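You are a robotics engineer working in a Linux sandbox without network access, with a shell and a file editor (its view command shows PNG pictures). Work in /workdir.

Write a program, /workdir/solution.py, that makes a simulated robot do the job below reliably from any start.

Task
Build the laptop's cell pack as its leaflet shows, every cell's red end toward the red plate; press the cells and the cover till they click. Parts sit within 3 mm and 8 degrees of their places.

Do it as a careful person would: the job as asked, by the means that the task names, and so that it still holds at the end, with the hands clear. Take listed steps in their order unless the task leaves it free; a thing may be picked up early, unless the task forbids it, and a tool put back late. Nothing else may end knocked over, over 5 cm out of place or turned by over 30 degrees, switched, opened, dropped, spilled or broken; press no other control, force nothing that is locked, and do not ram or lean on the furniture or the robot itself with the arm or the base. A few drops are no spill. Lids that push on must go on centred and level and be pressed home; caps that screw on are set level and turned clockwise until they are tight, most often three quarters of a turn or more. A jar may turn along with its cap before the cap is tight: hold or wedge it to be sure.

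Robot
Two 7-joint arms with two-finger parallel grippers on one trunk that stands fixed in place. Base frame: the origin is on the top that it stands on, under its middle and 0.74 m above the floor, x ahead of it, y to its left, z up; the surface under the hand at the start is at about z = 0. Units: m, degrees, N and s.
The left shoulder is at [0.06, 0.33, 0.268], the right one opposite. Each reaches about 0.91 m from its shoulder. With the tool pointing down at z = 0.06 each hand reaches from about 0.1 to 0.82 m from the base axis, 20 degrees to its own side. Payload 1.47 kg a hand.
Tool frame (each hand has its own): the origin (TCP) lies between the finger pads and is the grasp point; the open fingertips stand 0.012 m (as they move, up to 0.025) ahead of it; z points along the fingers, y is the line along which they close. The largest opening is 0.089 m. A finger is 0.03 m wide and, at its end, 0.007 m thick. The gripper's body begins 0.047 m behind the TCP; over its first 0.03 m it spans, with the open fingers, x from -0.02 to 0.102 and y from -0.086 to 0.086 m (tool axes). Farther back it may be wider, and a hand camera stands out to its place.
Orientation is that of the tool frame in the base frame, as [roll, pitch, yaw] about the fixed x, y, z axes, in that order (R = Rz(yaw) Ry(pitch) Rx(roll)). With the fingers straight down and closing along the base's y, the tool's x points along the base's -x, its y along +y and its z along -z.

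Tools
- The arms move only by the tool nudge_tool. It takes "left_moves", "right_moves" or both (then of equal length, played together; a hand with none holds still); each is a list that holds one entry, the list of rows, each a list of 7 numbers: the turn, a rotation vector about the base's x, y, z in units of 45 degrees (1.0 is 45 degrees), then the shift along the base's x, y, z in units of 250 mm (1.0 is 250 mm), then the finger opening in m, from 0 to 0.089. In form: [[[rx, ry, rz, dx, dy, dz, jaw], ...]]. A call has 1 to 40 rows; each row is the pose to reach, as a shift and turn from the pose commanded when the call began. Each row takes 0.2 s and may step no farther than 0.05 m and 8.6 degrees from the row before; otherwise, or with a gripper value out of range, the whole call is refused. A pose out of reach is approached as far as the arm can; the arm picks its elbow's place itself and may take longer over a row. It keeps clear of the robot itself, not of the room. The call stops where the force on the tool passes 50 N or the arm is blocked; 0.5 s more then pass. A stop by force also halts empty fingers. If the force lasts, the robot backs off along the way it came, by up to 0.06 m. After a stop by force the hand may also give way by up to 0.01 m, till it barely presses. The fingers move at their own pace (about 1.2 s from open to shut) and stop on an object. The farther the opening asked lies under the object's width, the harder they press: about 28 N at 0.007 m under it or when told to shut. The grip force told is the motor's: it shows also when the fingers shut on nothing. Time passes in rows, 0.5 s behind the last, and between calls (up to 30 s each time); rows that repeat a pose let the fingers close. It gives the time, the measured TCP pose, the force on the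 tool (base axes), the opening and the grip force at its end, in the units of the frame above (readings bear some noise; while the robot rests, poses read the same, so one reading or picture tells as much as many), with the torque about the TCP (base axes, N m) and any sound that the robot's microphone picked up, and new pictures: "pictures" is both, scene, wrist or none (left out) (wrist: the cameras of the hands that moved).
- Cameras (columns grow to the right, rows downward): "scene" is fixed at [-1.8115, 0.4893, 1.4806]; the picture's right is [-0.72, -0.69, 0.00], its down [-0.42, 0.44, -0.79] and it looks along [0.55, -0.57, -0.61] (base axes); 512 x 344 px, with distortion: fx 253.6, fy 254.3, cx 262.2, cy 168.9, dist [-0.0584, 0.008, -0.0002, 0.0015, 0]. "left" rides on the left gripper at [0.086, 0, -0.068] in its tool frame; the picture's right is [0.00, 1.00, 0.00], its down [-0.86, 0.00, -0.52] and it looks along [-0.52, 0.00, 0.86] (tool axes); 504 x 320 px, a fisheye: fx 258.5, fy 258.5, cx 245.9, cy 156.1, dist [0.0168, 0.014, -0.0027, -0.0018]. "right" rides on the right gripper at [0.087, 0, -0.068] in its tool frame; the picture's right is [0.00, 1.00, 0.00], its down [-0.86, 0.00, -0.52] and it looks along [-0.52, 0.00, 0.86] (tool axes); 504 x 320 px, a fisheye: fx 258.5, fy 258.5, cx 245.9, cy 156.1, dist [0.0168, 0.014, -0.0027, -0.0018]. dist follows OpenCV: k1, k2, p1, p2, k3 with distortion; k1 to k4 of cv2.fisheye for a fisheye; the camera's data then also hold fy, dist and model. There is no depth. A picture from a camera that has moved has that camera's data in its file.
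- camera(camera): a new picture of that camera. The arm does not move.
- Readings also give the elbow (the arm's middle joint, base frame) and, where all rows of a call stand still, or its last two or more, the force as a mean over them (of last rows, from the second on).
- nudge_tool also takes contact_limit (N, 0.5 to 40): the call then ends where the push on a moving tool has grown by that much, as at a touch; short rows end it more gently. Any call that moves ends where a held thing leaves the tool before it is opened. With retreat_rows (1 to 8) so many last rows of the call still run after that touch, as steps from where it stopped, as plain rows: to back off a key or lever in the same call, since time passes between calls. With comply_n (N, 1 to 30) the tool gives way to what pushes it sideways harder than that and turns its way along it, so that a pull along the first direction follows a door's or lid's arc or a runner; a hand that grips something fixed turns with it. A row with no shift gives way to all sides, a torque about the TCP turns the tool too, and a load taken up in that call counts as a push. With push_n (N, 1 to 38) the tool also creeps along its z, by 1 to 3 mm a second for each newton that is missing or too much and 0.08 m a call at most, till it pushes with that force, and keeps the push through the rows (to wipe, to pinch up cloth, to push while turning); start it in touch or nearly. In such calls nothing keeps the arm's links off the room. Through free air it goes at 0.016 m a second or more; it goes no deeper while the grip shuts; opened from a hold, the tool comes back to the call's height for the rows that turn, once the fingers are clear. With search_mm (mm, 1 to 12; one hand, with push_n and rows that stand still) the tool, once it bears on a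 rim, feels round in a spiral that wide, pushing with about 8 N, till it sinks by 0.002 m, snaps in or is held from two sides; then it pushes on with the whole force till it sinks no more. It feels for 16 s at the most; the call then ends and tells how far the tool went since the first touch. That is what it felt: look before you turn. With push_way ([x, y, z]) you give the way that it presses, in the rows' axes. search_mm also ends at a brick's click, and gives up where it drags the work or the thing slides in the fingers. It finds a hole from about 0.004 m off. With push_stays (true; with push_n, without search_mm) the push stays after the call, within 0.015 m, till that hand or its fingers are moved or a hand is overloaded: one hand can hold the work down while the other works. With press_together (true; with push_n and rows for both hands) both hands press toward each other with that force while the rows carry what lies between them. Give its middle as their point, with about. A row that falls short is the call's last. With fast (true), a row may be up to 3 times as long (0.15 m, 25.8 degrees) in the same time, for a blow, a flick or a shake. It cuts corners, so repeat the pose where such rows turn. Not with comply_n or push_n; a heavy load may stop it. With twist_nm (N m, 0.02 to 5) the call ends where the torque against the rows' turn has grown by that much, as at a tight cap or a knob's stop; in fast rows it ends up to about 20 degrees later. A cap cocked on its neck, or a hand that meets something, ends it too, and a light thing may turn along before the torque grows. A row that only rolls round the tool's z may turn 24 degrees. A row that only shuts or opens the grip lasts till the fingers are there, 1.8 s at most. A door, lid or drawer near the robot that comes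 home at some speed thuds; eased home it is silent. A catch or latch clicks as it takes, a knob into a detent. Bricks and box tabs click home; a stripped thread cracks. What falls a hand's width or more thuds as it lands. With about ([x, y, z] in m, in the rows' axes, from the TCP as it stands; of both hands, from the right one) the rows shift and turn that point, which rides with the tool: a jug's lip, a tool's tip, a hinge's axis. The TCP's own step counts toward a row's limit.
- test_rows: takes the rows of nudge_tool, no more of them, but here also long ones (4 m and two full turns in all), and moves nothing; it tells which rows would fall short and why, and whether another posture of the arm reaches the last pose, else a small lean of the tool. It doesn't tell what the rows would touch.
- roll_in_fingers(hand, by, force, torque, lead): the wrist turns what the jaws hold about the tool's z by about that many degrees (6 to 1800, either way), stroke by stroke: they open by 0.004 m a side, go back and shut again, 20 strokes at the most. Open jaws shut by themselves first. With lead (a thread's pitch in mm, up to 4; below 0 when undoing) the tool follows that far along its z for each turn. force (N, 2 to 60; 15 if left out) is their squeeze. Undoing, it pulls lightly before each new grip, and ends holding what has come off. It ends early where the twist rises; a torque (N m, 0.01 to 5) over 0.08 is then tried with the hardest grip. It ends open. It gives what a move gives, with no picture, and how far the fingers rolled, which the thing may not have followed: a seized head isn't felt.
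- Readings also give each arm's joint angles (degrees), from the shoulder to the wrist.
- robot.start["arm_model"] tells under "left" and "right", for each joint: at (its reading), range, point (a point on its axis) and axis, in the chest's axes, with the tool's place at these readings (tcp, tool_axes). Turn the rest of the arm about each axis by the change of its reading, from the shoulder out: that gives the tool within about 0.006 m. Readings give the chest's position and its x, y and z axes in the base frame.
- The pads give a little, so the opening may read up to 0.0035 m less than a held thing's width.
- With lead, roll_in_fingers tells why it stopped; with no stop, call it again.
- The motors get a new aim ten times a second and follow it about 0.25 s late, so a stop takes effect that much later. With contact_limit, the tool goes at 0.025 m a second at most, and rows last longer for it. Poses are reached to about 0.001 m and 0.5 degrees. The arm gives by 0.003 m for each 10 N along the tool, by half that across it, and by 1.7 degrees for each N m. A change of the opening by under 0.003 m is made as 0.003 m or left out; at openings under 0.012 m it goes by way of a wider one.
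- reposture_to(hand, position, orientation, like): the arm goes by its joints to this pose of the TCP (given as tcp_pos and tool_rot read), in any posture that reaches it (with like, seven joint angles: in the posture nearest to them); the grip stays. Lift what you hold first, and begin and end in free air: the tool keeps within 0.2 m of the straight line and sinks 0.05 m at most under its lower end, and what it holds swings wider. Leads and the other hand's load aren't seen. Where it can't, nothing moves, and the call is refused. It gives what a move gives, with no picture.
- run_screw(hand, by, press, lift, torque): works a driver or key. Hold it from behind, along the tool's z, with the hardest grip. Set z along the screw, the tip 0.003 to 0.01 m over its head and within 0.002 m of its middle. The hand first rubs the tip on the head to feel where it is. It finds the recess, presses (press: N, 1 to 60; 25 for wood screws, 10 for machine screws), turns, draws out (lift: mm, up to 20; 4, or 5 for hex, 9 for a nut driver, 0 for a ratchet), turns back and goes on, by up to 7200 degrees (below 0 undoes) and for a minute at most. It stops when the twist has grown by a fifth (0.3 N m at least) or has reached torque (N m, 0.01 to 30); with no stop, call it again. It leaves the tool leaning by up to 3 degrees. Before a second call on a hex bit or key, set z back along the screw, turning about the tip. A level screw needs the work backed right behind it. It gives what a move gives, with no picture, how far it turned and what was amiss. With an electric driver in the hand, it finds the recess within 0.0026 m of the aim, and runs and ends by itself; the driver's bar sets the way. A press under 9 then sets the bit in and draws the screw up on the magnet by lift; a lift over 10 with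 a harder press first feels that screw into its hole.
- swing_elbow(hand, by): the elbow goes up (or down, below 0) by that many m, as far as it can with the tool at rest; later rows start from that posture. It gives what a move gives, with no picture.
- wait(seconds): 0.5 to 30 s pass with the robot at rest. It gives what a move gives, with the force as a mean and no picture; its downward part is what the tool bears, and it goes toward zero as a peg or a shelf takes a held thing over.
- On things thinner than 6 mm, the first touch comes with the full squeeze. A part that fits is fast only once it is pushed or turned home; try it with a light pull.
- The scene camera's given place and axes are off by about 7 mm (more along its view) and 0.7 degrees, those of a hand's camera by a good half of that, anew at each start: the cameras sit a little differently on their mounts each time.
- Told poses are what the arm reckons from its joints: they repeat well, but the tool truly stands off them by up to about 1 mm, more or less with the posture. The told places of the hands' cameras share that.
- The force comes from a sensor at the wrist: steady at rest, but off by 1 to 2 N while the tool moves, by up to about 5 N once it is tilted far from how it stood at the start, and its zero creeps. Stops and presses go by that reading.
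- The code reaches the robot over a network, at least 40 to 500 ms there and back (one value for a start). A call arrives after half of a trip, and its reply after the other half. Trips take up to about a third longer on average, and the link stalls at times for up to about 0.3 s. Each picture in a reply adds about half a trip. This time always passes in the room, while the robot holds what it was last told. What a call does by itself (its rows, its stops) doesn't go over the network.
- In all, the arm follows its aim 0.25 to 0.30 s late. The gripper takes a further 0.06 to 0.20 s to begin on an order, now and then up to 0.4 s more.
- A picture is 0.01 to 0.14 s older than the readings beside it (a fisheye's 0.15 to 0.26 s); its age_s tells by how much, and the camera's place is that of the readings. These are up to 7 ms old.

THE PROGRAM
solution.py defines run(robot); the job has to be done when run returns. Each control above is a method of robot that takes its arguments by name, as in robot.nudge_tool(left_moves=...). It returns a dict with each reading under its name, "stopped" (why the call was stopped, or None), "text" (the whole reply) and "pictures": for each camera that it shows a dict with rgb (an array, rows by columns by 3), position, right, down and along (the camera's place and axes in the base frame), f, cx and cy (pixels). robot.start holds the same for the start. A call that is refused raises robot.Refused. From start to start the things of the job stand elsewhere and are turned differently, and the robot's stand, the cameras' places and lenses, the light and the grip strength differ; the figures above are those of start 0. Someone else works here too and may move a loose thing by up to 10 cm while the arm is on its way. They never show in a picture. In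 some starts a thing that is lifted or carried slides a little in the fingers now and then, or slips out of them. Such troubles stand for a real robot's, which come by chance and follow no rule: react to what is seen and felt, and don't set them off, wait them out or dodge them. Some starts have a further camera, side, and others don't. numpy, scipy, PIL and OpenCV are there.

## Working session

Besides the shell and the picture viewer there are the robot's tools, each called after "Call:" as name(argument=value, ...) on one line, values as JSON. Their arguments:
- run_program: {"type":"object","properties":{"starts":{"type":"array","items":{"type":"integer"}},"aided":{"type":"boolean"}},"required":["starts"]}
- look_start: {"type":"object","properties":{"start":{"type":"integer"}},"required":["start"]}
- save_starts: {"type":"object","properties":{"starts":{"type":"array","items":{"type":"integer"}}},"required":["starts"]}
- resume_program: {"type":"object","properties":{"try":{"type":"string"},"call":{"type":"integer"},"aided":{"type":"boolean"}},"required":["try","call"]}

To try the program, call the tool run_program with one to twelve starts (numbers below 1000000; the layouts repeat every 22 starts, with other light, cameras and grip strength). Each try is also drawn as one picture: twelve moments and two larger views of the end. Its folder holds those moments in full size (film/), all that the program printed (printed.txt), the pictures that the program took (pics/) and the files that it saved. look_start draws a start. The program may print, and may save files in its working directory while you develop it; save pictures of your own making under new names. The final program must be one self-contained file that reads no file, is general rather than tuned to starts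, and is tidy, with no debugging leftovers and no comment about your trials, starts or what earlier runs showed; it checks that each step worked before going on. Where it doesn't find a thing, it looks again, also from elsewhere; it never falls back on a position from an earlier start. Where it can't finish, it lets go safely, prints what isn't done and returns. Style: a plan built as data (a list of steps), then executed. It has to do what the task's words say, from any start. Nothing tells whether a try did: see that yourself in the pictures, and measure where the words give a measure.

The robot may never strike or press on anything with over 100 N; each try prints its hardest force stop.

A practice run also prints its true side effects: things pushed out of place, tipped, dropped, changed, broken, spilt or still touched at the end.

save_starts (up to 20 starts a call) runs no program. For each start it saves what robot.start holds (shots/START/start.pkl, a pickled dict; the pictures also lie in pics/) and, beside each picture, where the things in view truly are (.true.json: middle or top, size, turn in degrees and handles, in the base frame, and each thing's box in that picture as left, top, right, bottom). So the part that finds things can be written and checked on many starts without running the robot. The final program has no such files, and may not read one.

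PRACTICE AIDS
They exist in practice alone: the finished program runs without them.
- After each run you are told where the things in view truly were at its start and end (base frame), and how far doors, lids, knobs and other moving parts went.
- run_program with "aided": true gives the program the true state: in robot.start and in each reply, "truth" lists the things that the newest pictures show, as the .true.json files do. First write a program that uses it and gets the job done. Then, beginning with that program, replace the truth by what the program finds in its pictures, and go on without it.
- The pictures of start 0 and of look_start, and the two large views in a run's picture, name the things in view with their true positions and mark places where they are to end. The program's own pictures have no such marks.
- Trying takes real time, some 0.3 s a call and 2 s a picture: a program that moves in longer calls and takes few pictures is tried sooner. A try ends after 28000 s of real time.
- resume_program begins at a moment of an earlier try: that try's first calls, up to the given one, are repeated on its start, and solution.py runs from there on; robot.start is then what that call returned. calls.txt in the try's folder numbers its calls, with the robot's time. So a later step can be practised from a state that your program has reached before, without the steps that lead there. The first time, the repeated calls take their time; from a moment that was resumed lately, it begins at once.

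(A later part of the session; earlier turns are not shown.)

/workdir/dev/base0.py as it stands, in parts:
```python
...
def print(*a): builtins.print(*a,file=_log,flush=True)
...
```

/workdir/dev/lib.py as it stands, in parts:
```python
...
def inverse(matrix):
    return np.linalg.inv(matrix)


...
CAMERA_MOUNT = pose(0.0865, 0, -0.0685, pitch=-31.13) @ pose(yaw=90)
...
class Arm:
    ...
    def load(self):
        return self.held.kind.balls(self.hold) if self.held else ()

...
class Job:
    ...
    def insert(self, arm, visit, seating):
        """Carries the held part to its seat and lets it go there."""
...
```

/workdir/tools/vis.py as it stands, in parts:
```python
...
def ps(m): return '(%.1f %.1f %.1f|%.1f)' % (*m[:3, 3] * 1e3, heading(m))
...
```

```bash
cd /workdir; cat > tmp/precover.py <<'EOF'
import sys,glob,json,os
sys.path.insert(0,'/workdir/tools')
from vis import *
# list the last hand pictures of each run with the tool pose
for s in sys.argv[1:]:
    d='/workdir/runs/070_start'+s
    fs=[f for f in sorted(glob.glob(d+'/pics/*.json')) if 'scene' not in f and 'side' not in f and 'true' not in f][-14:]
    print('==',s)
    for f in fs:
        j=json.load(open(f)); c=np.eye(4); c[:3,0]=j['right']; c[:3,1]=j['down']; c[:3,2]=j['along']; c[:3,3]=j['position']
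        t=c@inverse(CAMERA_MOUNT); print(os.path.basename(f)[:-5],ps(t),'lean%.0f'%np.degrees(np.arccos(min(1,-t[2,2]))))
EOF
python3 tmp/precover.py 110 115 116 117 118 119
```

```text
== 110
348_left (147.7 -243.2 105.8|2.2) lean28
349_left (146.4 -241.7 67.0|2.7) lean28
357_left (126.9 -225.2 107.2|-177.0) lean28
358_left (125.9 -232.6 66.7|-177.0) lean28
367_left (258.7 71.9 119.4|86.7) lean20
368_left (259.0 73.1 84.7|87.2) lean20
375_left (258.8 82.0 75.6|87.2) lean0
387_left (357.2 26.8 98.0|93.7) lean0
388_left (357.8 27.4 60.0|93.7) lean0
395_left (378.2 6.8 114.0|87.5) lean0
397_left (158.3 17.8 114.1|87.1) lean0
399_left (268.5 12.1 104.2|87.4) lean0
400_left (268.7 11.7 68.8|86.9) lean1
407_left (267.3 12.0 80.3|87.0) lean0
== 115
457_left (295.0 -23.6 81.3|82.9) lean0
463_left (295.4 -22.2 75.8|82.4) lean1
471_left (436.9 -81.8 98.5|68.4) lean0
472_left (437.3 -82.0 60.7|67.9) lean0
479_left (408.8 -106.2 114.5|82.3) lean0
481_left (190.7 -77.8 114.4|82.8) lean0
483_left (299.8 -92.6 104.4|82.6) lean0
484_left (300.1 -93.9 73.5|82.6) lean1
490_left (299.7 -93.8 72.1|82.4) lean1
495_left (299.6 -94.7 73.2|82.3) lean1
499_left (299.8 -91.9 73.2|82.7) lean1
503_left (300.5 -93.8 73.3|82.6) lean1
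507_left (301.0 -93.3 73.5|82.5) lean2
514_left (300.0 -92.3 79.4|82.6) lean0
== 116
399_left (213.7 361.6 119.6|-87.6) lean20
400_left (214.7 361.5 85.2|-88.2) lean20
411_left (216.2 353.9 76.3|92.1) lean20
423_left (141.4 526.1 104.3|154.3) lean0
424_left (140.4 525.3 67.0|154.3) lean0
437_left (212.0 423.0 116.0|92.3) lean0
438_left (211.9 422.4 80.6|92.3) lean0
443_left (211.4 423.0 74.9|92.3) lean0
458_left (325.7 349.8 96.8|-73.6) lean20
459_left (326.1 350.0 59.1|-73.5) lean20
466_left (337.1 380.1 112.0|-87.6) lean20
474_left (226.9 375.1 103.0|-87.4) lean20
475_left (226.7 374.7 67.7|-87.3) lean20
487_right (226.7 358.9 83.8|92.5) lean20
== 117
350_left (271.5 -74.8 80.8|-62.5) lean0
356_left (281.2 -93.0 76.1|-62.5) lean1
364_left (156.9 -222.8 102.2|93.6) lean20
365_left (155.7 -221.5 63.9|93.6) lean20
373_left (259.1 -50.4 116.2|-62.1) lean0
374_left (258.4 -50.1 81.2|-62.1) lean0
379_left (249.0 -32.2 75.7|-62.1) lean0
392_left (440.0 -41.3 98.6|89.2) lean0
393_left (438.5 -39.3 60.7|88.7) lean0
400_left (196.2 -139.4 114.8|-61.9) lean1
402_left (390.2 -36.9 114.3|-61.9) lean0
404_left (294.0 -87.7 104.3|-62.1) lean1
405_left (292.5 -86.8 69.5|-62.1) lean0
410_left (291.9 -86.5 79.8|-62.1) lean0
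== 118
369_right (254.0 316.5 75.2|94.6) lean0
386_left (192.1 379.7 97.6|2.2) lean20
387_left (191.6 378.0 59.6|1.8) lean20
403_left (422.5 119.7 99.9|-85.7) lean0
404_left (423.5 119.2 61.8|-85.6) lean1
415_left (247.0 385.4 116.4|-85.8) lean0
416_left (248.7 383.6 81.1|-86.3) lean1
421_left (248.8 383.1 75.7|-86.3) lean0
433_left (354.7 330.1 98.2|-88.2) lean0
434_left (353.3 328.7 60.6|-88.2) lean1
441_left (376.1 322.6 114.7|-86.3) lean0
443_left (266.7 315.6 104.0|-86.5) lean0
444_left (266.1 316.2 69.2|-86.5) lean0
450_left (266.4 316.3 80.2|-86.4) lean0
== 119
370_left (240.4 -57.4 76.8|-93.4) lean0
375_left (240.8 -57.7 71.5|-93.4) lean0
386_right (235.0 -362.8 106.9|96.5) lean21
387_right (233.8 -362.5 69.2|96.5) lean21
394_right (242.8 7.7 116.0|86.8) lean0
395_right (243.3 7.6 80.7|87.3) lean0
400_right (242.3 8.1 75.1|87.3) lean1
416_left (361.7 -68.6 93.4|-90.7) lean0
417_left (362.3 -68.7 56.0|-91.5) lean1
424_left (144.7 -54.0 109.0|-92.6) lean0
426_left (364.3 -63.5 108.8|-92.6) lean1
428_left (253.9 -58.7 98.7|-92.4) lean0
430_left (253.7 -58.6 64.1|-93.0) lean0
435_left (253.8 -58.4 75.3|-93.0) lean0
```

```bash
cd /workdir; cat > tmp/precover2.py <<'EOF'
import sys,cv2,numpy as np
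sel=[('110','375_left'),('111','524_left'),('115','463_left'),('116','443_left'),('117','379_left'),('118','421_left'),('119','400_right')]
ims=[]
for s,n in sel:
    im=cv2.imread(f'/workdir/runs/070_start{s}/pics/{n}.png')[::-1,::-1].copy()
    im=cv2.resize(im,None,fx=1.5,fy=1.5,interpolation=cv2.INTER_CUBIC)
    cv2.putText(im,s+' '+n,(8,22),0,0.7,(0,255,255),2)
    ims.append(im)
ims.append(np.zeros_like(ims[0]))
cv2.imwrite('/workdir/tmp/pc_a.png',np.vstack([np.hstack(ims[0:2]),np.hstack(ims[2:4])]))
cv2.imwrite('/workdir/tmp/pc_b.png',np.vstack([np.hstack(ims[4:6]),np.hstack(ims[6:8])]))
EOF
python3 tmp/precover2.py
```

```text
(no output)
```

View /workdir/tmp/pc_a.png

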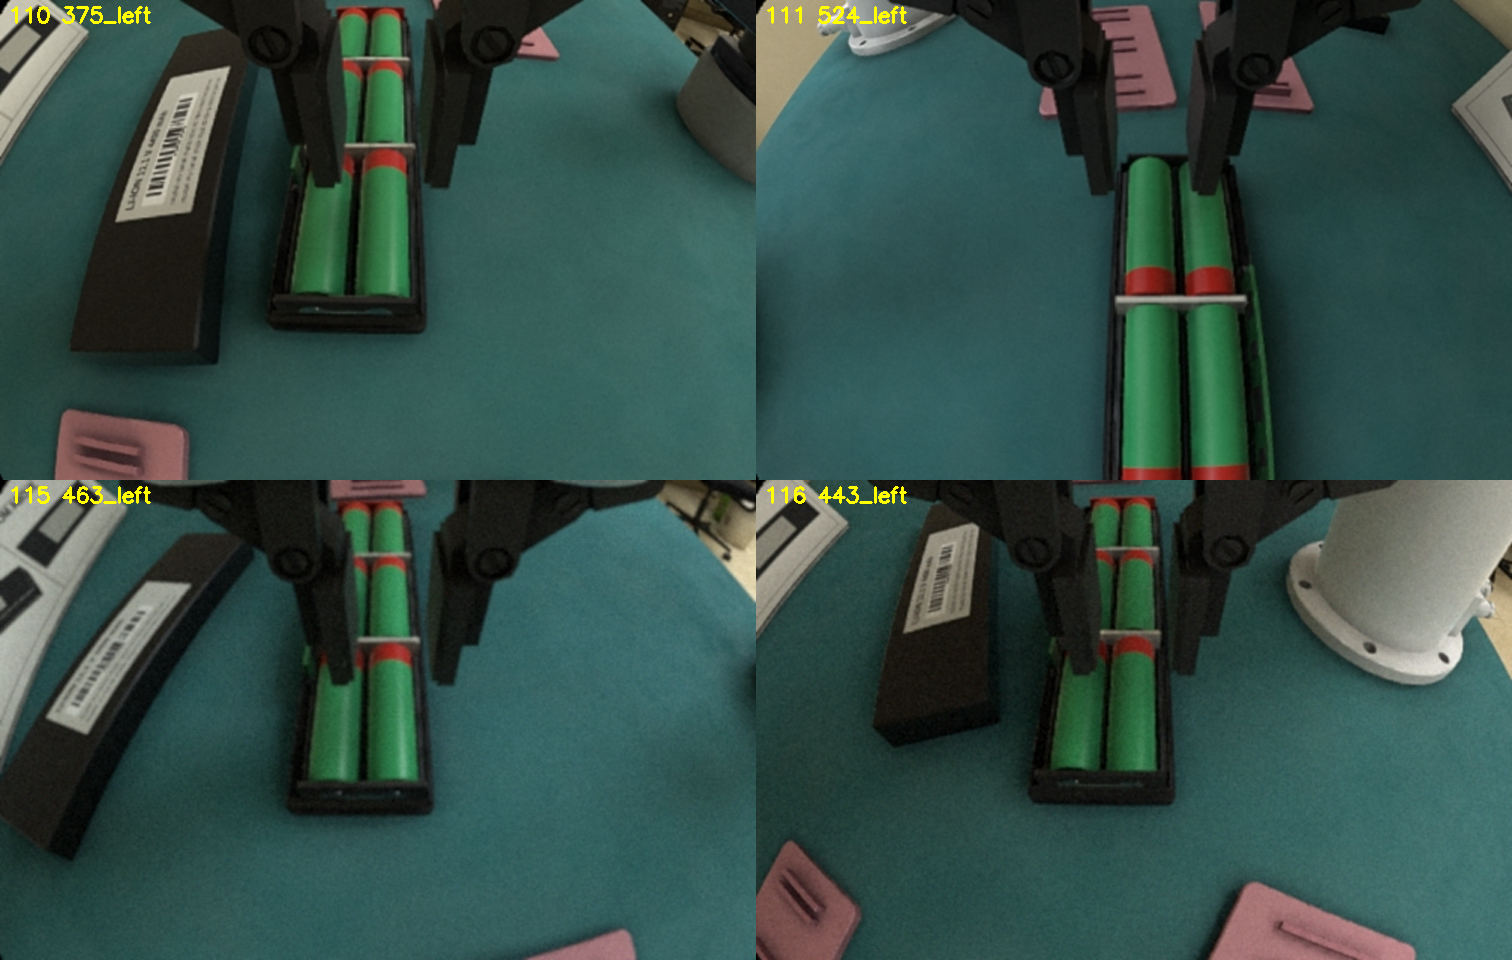

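View /workdir/tmp/pc_b.png

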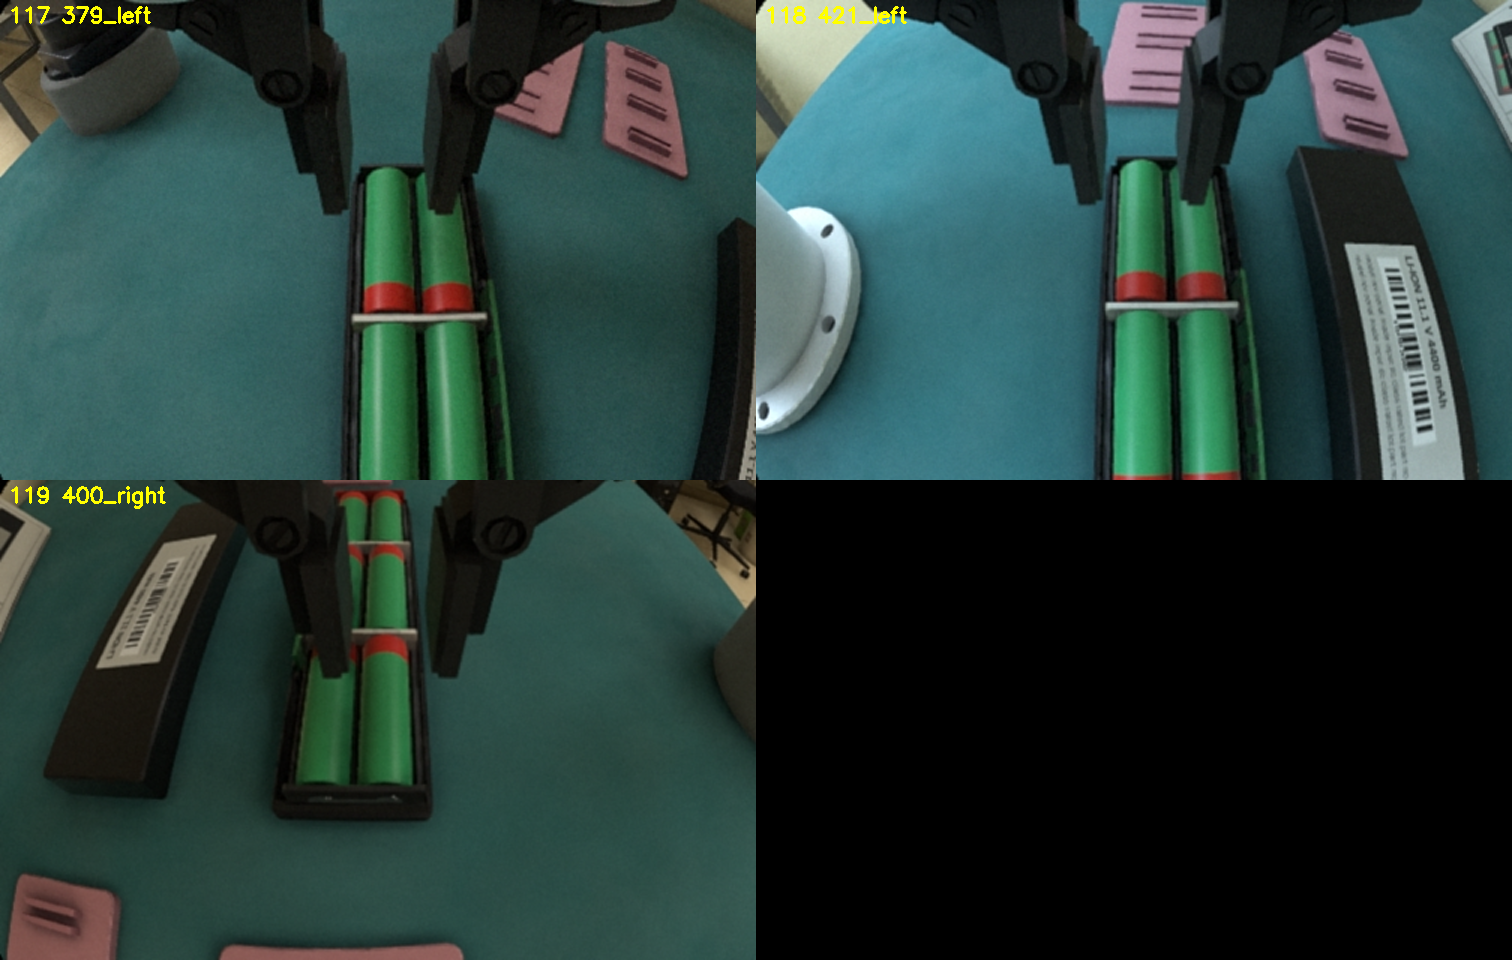

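```bash
cd /workdir; cat > tmp/precover3.py <<'EOF'
import sys,glob,json,os
sys.path.insert(0,'/workdir/tools')
from vis import *
for s in sys.argv[1:]:
    d='/workdir/runs/070_start'+s
    fs=[f for f in sorted(glob.glob(d+'/pics/*.json')) if 'true' not in f][-48:]
    print('==',s)
    for f in fs:
        if 'scene' in f or 'side' in f: print(os.path.basename(f)); continue
        j=json.load(open(f)); c=np.eye(4); c[:3,0]=j['right']; c[:3,1]=j['down']; c[:3,2]=j['along']; c[:3,3]=j['position']
        t=c@inverse(CAMERA_MOUNT); print(os.path.basename(f)[:-5],ps(t),'lean%.0f'%np.degrees(np.arccos(min(1,-t[2,2]))))
EOF
python3 tmp/precover3.py 111 117 118
```

```text
== 111
321_left (276.5 5.2 74.8|173.1) lean0
331_right (349.5 -243.3 111.2|102.8) lean0
332_right (348.1 -243.2 72.4|102.3) lean1
339_right (298.2 -29.9 107.7|83.4) lean0
340_right (298.0 -29.8 73.0|83.4) lean0
347_right (297.6 -29.4 72.8|83.4) lean0
356_right (297.7 -30.3 74.3|83.5) lean0
364_right (438.9 -229.7 98.7|29.4) lean0
365_right (438.6 -231.0 60.6|29.4) lean0
373_right (274.9 -101.0 115.2|-96.7) lean0
374_right (274.5 -101.7 80.0|-96.7) lean0
378_right (275.1 -101.1 80.7|-96.7) lean0
383_right (274.8 -101.4 74.2|-97.2) lean0
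392_right (436.1 -133.4 98.3|15.8) lean0
393_right (435.6 -133.8 60.4|15.8) lean0
400_right (284.4 -29.5 114.7|82.5) lean0
401_right (283.2 -28.6 79.5|83.1) lean0
406_right (283.1 -29.0 74.0|83.0) lean1
419_left (516.0 197.7 99.7|108.6) lean0
420_left (514.9 198.5 62.4|108.6) lean0
428_left (292.2 38.9 116.5|-96.6) lean1
429_left (292.8 38.3 80.9|-97.1) lean0
434_left (292.9 38.2 75.8|-97.1) lean1
447_left (155.4 -17.0 102.2|-123.3) lean15
450_left (157.4 -12.5 100.0|-116.8) lean1
451_left (157.6 -12.4 61.8|-116.8) lean0
458_left (254.1 -95.7 116.6|-97.2) lean0
459_left (254.2 -95.6 81.3|-97.7) lean0
464_left (252.9 -96.3 75.1|-97.2) lean0
474_left (235.4 362.7 101.4|107.5) lean20
475_left (234.6 361.7 63.6|107.5) lean20
482_left (262.2 -28.2 116.5|-96.9) lean1
483_left (262.4 -28.5 80.8|-96.9) lean0
488_left (262.3 -28.4 75.5|-96.9) lean0
501_left (204.5 -294.8 103.0|-48.5) lean20
502_left (202.2 -292.2 63.8|-47.7) lean20
510_left (269.9 30.8 116.6|-97.1) lean0
511_left (269.5 31.0 80.8|-97.1) lean1
515_left (268.9 32.4 82.5|-97.0) lean7
519_left (269.3 31.7 82.5|-96.7) lean6
524_left (270.5 41.2 75.5|-96.8) lean0
538_left (507.8 358.0 97.7|-96.9) lean0
539_left (508.0 358.6 59.7|-96.9) lean1
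546_left (166.1 -16.5 113.5|-96.9) lean0
548_left (384.7 -42.6 113.5|-96.7) lean0
550_left (275.3 -29.6 103.4|-96.7) lean0
551_left (275.7 -28.6 68.5|-96.7) lean1
556_left (276.0 -29.0 80.4|-96.7) lean0
== 117
170_left (278.7 -55.6 85.2|147.9) lean0
174_left (278.9 -55.2 106.2|-152.3) lean0
175_left (279.8 -54.9 68.4|-152.3) lean0
182_left (275.9 -56.6 110.2|-152.5) lean0
183_left (275.1 -56.0 75.2|-152.5) lean0
189_left (274.9 -56.3 74.8|-152.5) lean0
200_right (421.6 -253.1 112.3|78.6) lean0
201_right (421.0 -253.9 74.6|78.1) lean0
209_right (311.1 -76.6 109.4|117.8) lean0
210_right (312.9 -76.6 74.5|117.8) lean1
218_right (312.9 -76.9 75.7|118.1) lean0
228_right (411.3 -379.0 99.7|150.5) lean0
229_right (412.0 -378.4 62.0|150.5) lean0
237_right (332.1 -145.2 116.3|118.2) lean1
238_right (332.5 -145.3 81.1|117.7) lean0
243_right (332.2 -144.7 75.8|117.7) lean0
258_left (164.8 -133.2 100.0|-63.1) lean0
259_left (163.9 -134.1 61.8|-63.7) lean0
267_left (301.4 -83.0 116.6|-62.1) lean0
268_left (300.4 -81.7 81.1|-62.1) lean0
273_left (300.6 -83.2 75.2|-62.2) lean0
285_left (440.8 221.3 100.4|98.4) lean0
286_left (438.7 220.5 61.9|98.4) lean0
293_left (268.9 -21.9 116.0|-62.0) lean1
294_left (267.8 -20.6 81.4|-62.0) lean0
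299_left (268.4 -21.6 75.6|-62.0) lean0
311_right (144.6 212.5 99.4|-88.8) lean0
312_right (149.6 211.4 61.4|-88.2) lean0
321_right (321.6 -172.6 116.1|-62.1) lean0
322_right (322.1 -171.3 81.4|-62.1) lean1
327_right (312.3 -154.4 75.7|-62.1) lean0
341_left (115.2 -37.4 101.6|-139.8) lean20
342_left (112.8 -36.3 63.9|-140.2) lean20
349_left (272.1 -74.1 115.9|-62.0) lean0
350_left (271.5 -74.8 80.8|-62.5) lean0
356_left (281.2 -93.0 76.1|-62.5) lean1
364_left (156.9 -222.8 102.2|93.6) lean20
365_left (155.7 -221.5 63.9|93.6) lean20
373_left (259.1 -50.4 116.2|-62.1) lean0
374_left (258.4 -50.1 81.2|-62.1) lean0
379_left (249.0 -32.2 75.7|-62.1) lean0
392_left (440.0 -41.3 98.6|89.2) lean0
393_left (438.5 -39.3 60.7|88.7) lean0
400_left (196.2 -139.4 114.8|-61.9) lean1
402_left (390.2 -36.9 114.3|-61.9) lean0
404_left (294.0 -87.7 104.3|-62.1) lean1
405_left (292.5 -86.8 69.5|-62.1) lean0
410_left (291.9 -86.5 79.8|-62.1) lean0
== 118
168_left (350.1 110.9 111.7|-91.5) lean0
169_left (350.7 111.1 74.2|-92.6) lean0
178_left (290.0 317.3 109.5|-86.5) lean0
179_left (289.1 317.8 74.7|-86.5) lean0
188_left (289.3 317.5 75.4|-86.4) lean0
197_left (177.7 712.6 99.9|96.4) lean0
198_left (177.9 712.9 61.8|96.4) lean1
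205_left (280.2 247.9 116.5|-86.4) lean0
206_left (279.9 248.0 81.3|-86.4) lean0
212_left (280.6 247.2 75.8|-86.8) lean0
225_left (402.9 725.2 99.7|74.6) lean0
226_left (401.0 725.6 62.0|74.6) lean0
234_left (276.2 316.2 116.2|-86.6) lean0
235_left (275.3 317.2 81.3|-86.6) lean1
241_left (275.5 317.4 75.8|-86.6) lean0
254_left (435.9 226.0 100.4|-44.0) lean0
255_left (438.4 224.6 62.1|-44.5) lean0
263_left (271.9 384.9 116.7|93.3) lean0
264_left (270.9 385.9 81.2|93.3) lean1
268_left (270.9 385.4 81.1|93.3) lean0
273_left (271.5 385.4 81.2|93.8) lean0
288_left (270.9 387.2 81.4|93.4) lean0
294_left (270.7 385.8 75.5|93.4) lean0
308_right (535.3 175.8 102.2|-172.7) lean20
309_right (537.0 174.0 63.5|-173.2) lean20
317_right (258.4 248.2 116.4|93.4) lean0
318_right (257.7 247.7 81.2|93.9) lean0
324_right (258.0 248.4 75.6|93.9) lean0
339_right (96.5 36.6 94.6|33.1) lean0
340_right (98.3 38.1 57.1|33.1) lean0
355_right (423.1 100.2 100.1|94.3) lean0
356_right (421.2 99.8 62.0|94.3) lean0
363_right (253.6 318.4 116.1|94.1) lean0
364_right (254.1 317.6 81.0|94.6) lean0
369_right (254.0 316.5 75.2|94.6) lean0
386_left (192.1 379.7 97.6|2.2) lean20
387_left (191.6 378.0 59.6|1.8) lean20
403_left (422.5 119.7 99.9|-85.7) lean0
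404_left (423.5 119.2 61.8|-85.6) lean1
415_left (247.0 385.4 116.4|-85.8) lean0
416_left (248.7 383.6 81.1|-86.3) lean1
421_left (248.8 383.1 75.7|-86.3) lean0
433_left (354.7 330.1 98.2|-88.2) lean0
434_left (353.3 328.7 60.6|-88.2) lean1
441_left (376.1 322.6 114.7|-86.3) lean0
443_left (266.7 315.6 104.0|-86.5) lean0
444_left (266.1 316.2 69.2|-86.5) lean0
450_left (266.4 316.3 80.2|-86.4) lean0
```

```bash
cd /workdir; cat > tmp/precover4.py <<'EOF'
import sys,cv2,numpy as np
sel=[('111','464_left'),('111','488_left'),('117','327_right'),('117','356_left'),('118','324_right'),('118','369_right')]
ims=[]
for s,n in sel:
    im=cv2.imread(f'/workdir/runs/070_start{s}/pics/{n}.png')[::-1,::-1].copy()
    im=cv2.resize(im,None,fx=1.4,fy=1.4,interpolation=cv2.INTER_CUBIC)
    cv2.putText(im,s+' '+n,(8,22),0,0.7,(0,255,255),2)
    ims.append(im)
cv2.imwrite('/workdir/tmp/pc_c.png',np.vstack([np.hstack(ims[i:i+2]) for i in (0,2,4)]))
EOF
python3 tmp/precover4.py
```

```text
(no output)
```

View /workdir/tmp/pc_c.png

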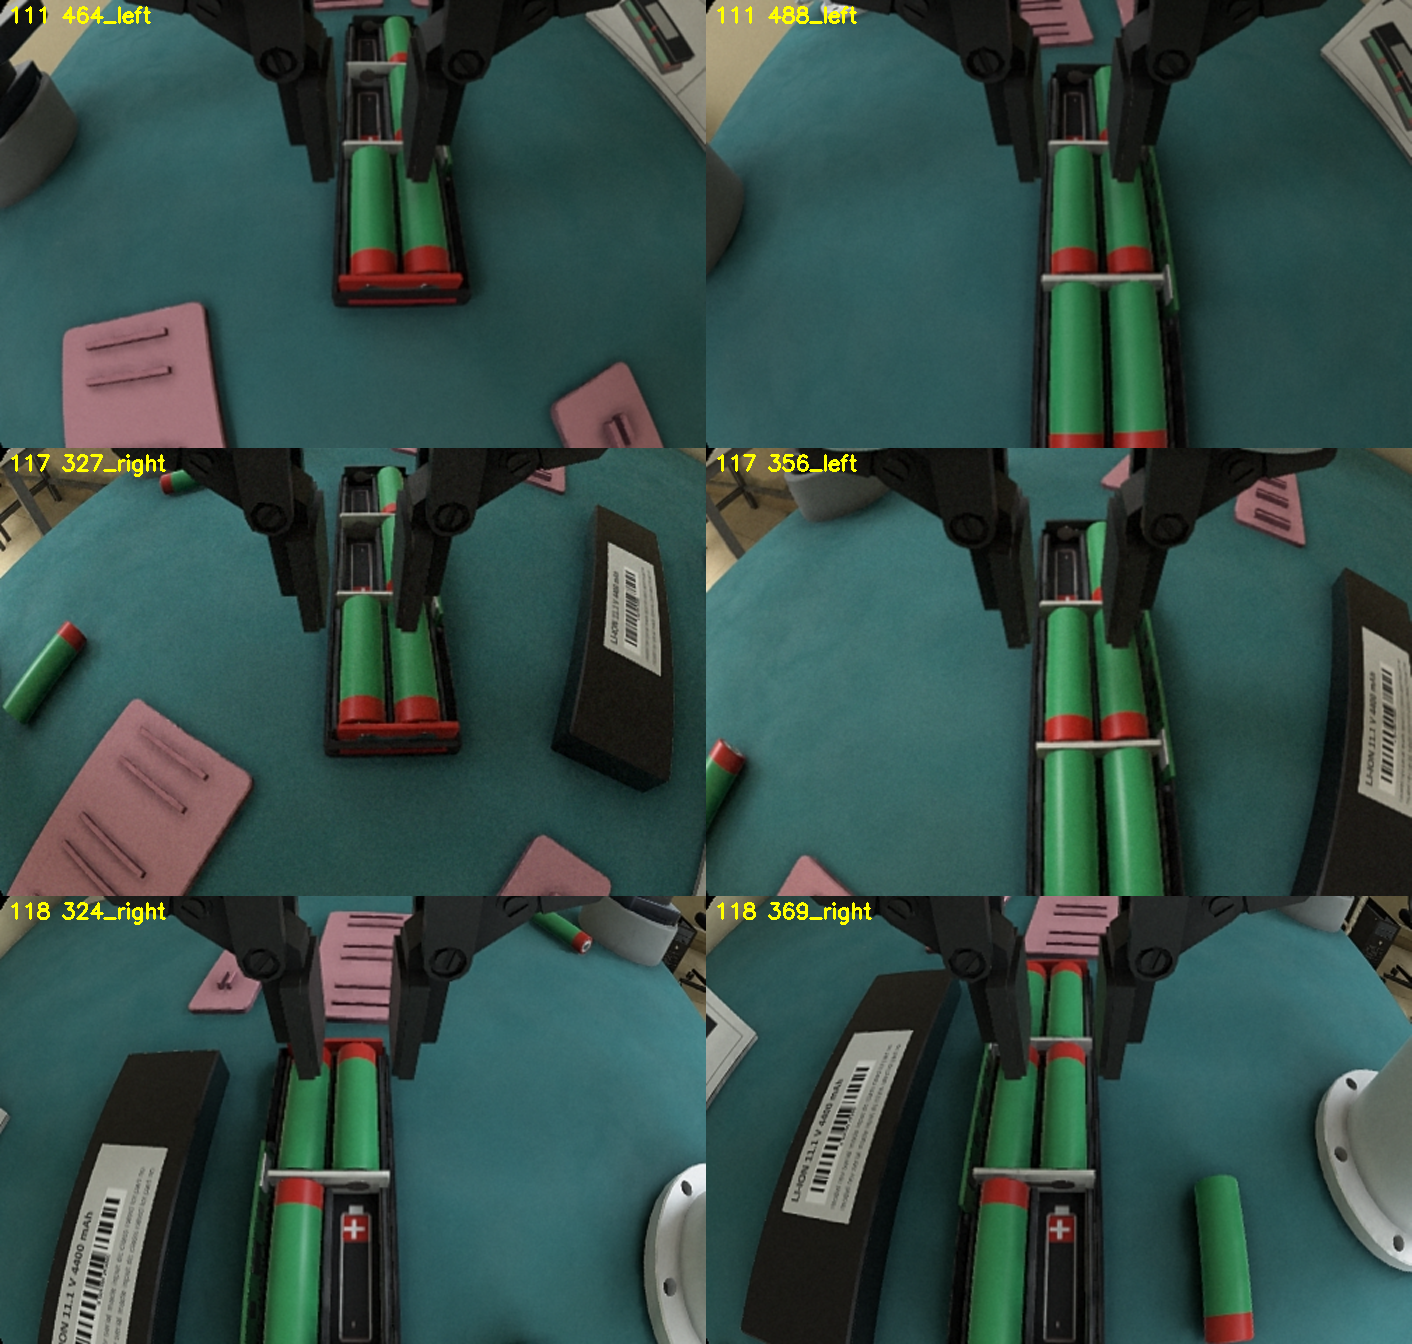

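```bash
cd /workdir; cat > tmp/endviews.py <<'EOF'
import cv2,glob,numpy as np
sel=[('110','407_left'),('111','556_left'),('115','514_left'),('116','487_right'),('117','410_left'),('118','450_left'),('119','435_left')]
ims=[]
for s,n in sel:
    im=cv2.imread(f'/workdir/runs/070_start{s}/pics/{n}.png')[::-1,::-1].copy()
    cv2.putText(im,s+' '+n,(8,22),0,0.7,(0,255,255),2); ims.append(im)
ims+= [np.zeros_like(ims[0])]*2
cv2.imwrite('/workdir/tmp/pc_d.png',np.vstack([np.hstack(ims[i:i+3]) for i in (0,3,6)]))
EOF
python3 tmp/endviews.py; grep -nE "open\(|pickle|truth|imwrite|imread|np\.save|np\.load|TODO|debug|trial|start [0-9]|earlier run" solution.py; grep -nE "^import|^from" solution.py; grep -c "print(" solution.py; python3 -c "import ast;ast.parse(open('solution.py').read());print('ok')"; for s in 110 111 112 113 114 115 116 117 118 119 120; do cmp solution.py runs/070_start$s/solution.py && echo same $s; done; sed -n 1,30p solution.py; tail -75 solution.py
```

```text
484:        def misses(trial):
485:            place = guess @ small_move(trial[:6])
486:            return np.concatenate([each.misses(place)[each.clear] for each in edges]) + trial[6]
507:        def misses(trial):
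508:            moved, place = mount @ small_move(trial[:6]), anchor @ small_move(trial[6:12])
509:            return [each.misses(place, each.view.tool @ moved)[each.clear] + trial[12] for each in edges]
511:        values = solve(lambda trial: np.concatenate(misses(trial)), values, slack, scale)
834:        trials = states[:, None] + steps * (random.random(steps.shape) < 0.6) * (np.arange(count) > 0)[:, None]
835:        states = trials[np.arange(len(states)), scores(trials.reshape(-1, 6)).reshape(-1, count).argmax(1)]
10:from contextlib import suppress
11:from copy import copy
12:from dataclasses import dataclass, field, replace
13:from functools import cached_property, partial
14:from itertools import product
16:import cv2
17:import numpy as np
18:from scipy.sparse.csgraph import dijkstra
19:from scipy.spatial import ConvexHull
20:from scipy.spatial.transform import Rotation
4
ok
same 110
same 111
same 112
same 113
same 114
same 115
same 116
same 117
same 118
same 119
same 120
"""Builds the laptop's cell pack: contact plates, guard board, six cells, cover.

PLAN lists the steps in the leaflet's order. The hands' cameras are calibrated on the table's things, and each thing
is found by its colours and then measured by fitting its outline. A step takes its part with whichever arm suits,
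looks again at part and shell from close by, lowers the part by touch, feels that it lies in its seat and, for the
cells and the cover, presses till the click is heard. What has been moved or has slipped is looked for and taken anew.

Poses are 4 x 4 matrices in the base frame; lengths are in m, angles in degrees, joint angles in radians.
"""
from contextlib import suppress
from copy import copy
from dataclasses import dataclass, field, replace
from functools import cached_property, partial
from itertools import product

import cv2
import numpy as np
from scipy.sparse.csgraph import dijkstra
from scipy.spatial import ConvexHull
from scipy.spatial.transform import Rotation

MM = 1e-3


class Trouble(Exception):
    """A step did not go as it should; it may be tried again. The weight is how many of its tries that uses up."""

    def __init__(self, message, weight=1):
        super().__init__(message)
        self.weight = weight
            if not put:
                self.lay_down(arm, step)
                return False
            self.insert(arm, put, seating)
        self.press_home(step, *self.offered)
        self.bench.seat(*self.offered)
        return True

    def back_off(self, step):
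        """Gets the hands up after some trouble, and goes after what has slipped out of them."""
        for arm in self.body.arms:
            if arm.held:
                arm.grip(arm.jaw)
            lost = arm.held if arm.held and not arm.holds else None
            if lost:
                self.let_go(arm)
            arm.lift()
            if lost:
                self.go_after(step, lost)

    def go_after(self, step, lost):
        """Looks for a part that has slipped out. If it may have fallen into its seat, that is left to be felt."""
        found = lost.kind is not CELL and self.bench.recover(lost)
        part, within = (found, 3 * MM) if found else (lost, 0.012)
        self.offered = next(((part, seating) for seating in step.seatings if part.kind is step.kind
                             and in_line(part.place, self.bench.shell.place @ seating, within)), None)
        if not self.offered and lost.kind is CELL:
            self.bench.recover(lost)

    def carry_out(self, step):
        """Tries a step again and again; tells whether it is done."""
        tries, troubled = TRIES, False
        self.offered, self.misfits, self.body.clicks, self.body.leeway = None, 0, 0, 0.0
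        for arm in self.body.arms:
            arm.shunned, arm.barred = [], []
        while tries > 0:
            try:
                if troubled:
                    self.back_off(step)
                if self.advance(step):
                    return True
                tries -= 1
            except Trouble as trouble:
                print(f'{step.name}: {trouble}')
                tries, troubled = tries - trouble.weight, True
        return False

    def withdraw(self):
        """Lays down what is still held, if need be right where it is, and takes the hands away from the pack."""
        for arm in self.body.arms:
            arm.shunned, arm.barred = [], []
            with suppress(Trouble):
                arm.lift()
                if arm.held:
                    self.lay_down(arm)
            with suppress(Trouble):
                if arm.held:
                    arm.feel(raised(arm.aim, -arm.tool[2, 3]), stride=5 * MM)
                    self.let_go(arm)
                    arm.lift()
        for arm in self.body.arms if self.bench.shell else ():
            with suppress(Trouble):
                arm.park((self.bench.shell.place[None, :3, 3], np.array([0.12])))


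def run(robot):
    job, steps = Job(robot), list(PLAN)
    try:
        job.prepare()
        while steps and job.carry_out(steps[0]):
            steps.pop(0)
    except Exception as error:
        print(f'Stopping: {error!r}')
    job.withdraw()
    print('Not done: ' + ', '.join(step.name for step in steps) if steps else 'The pack is built.')
```

View /workdir/tmp/pc_d.png

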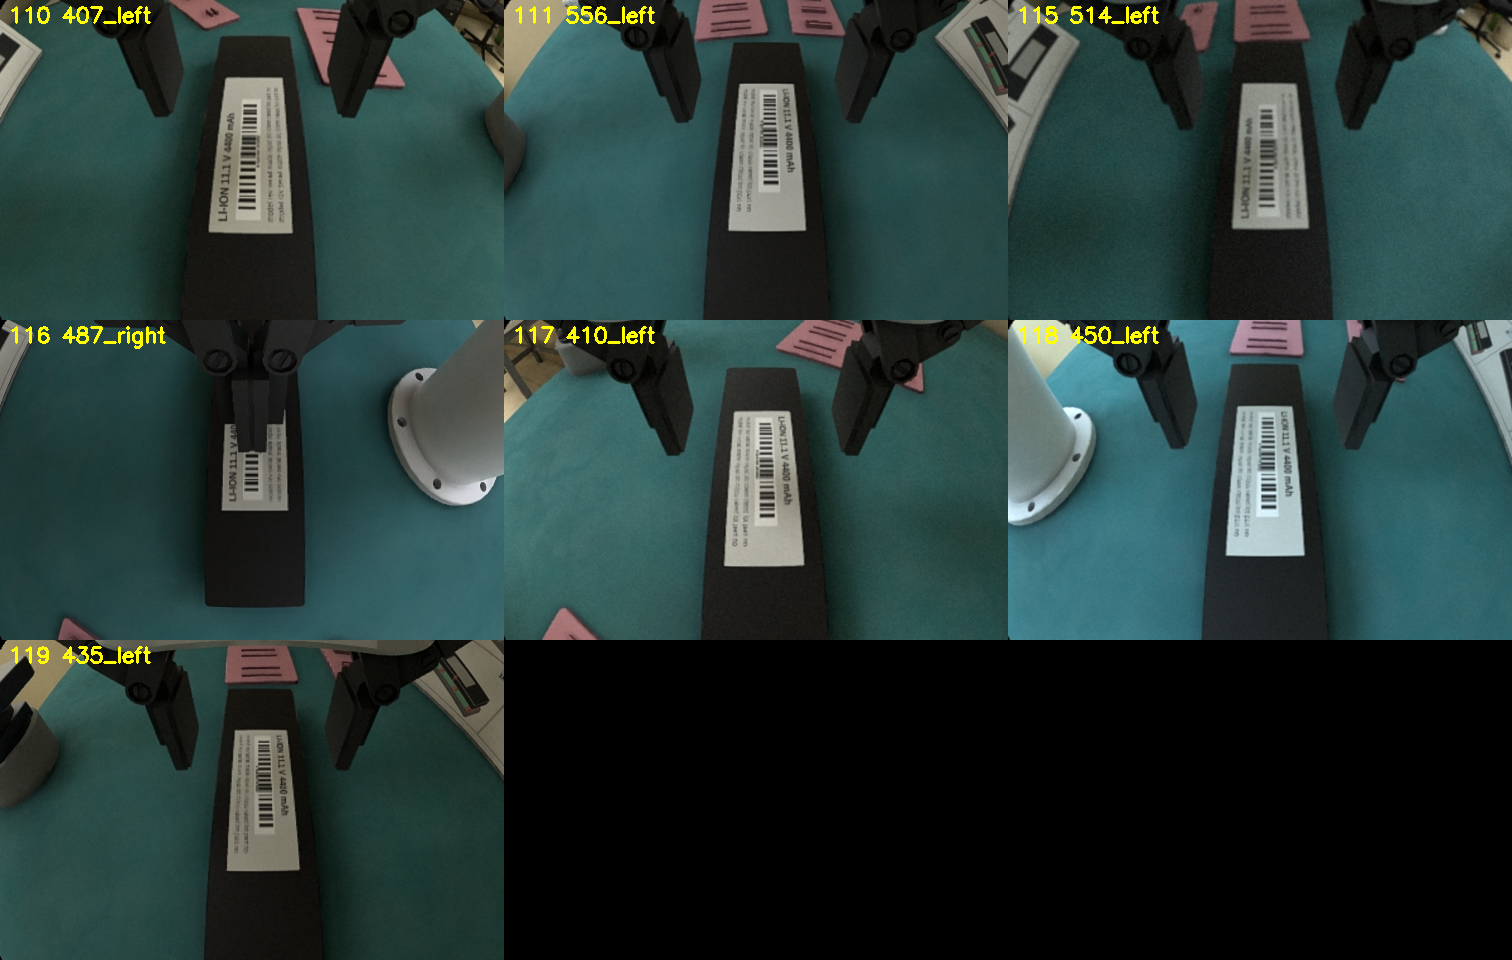

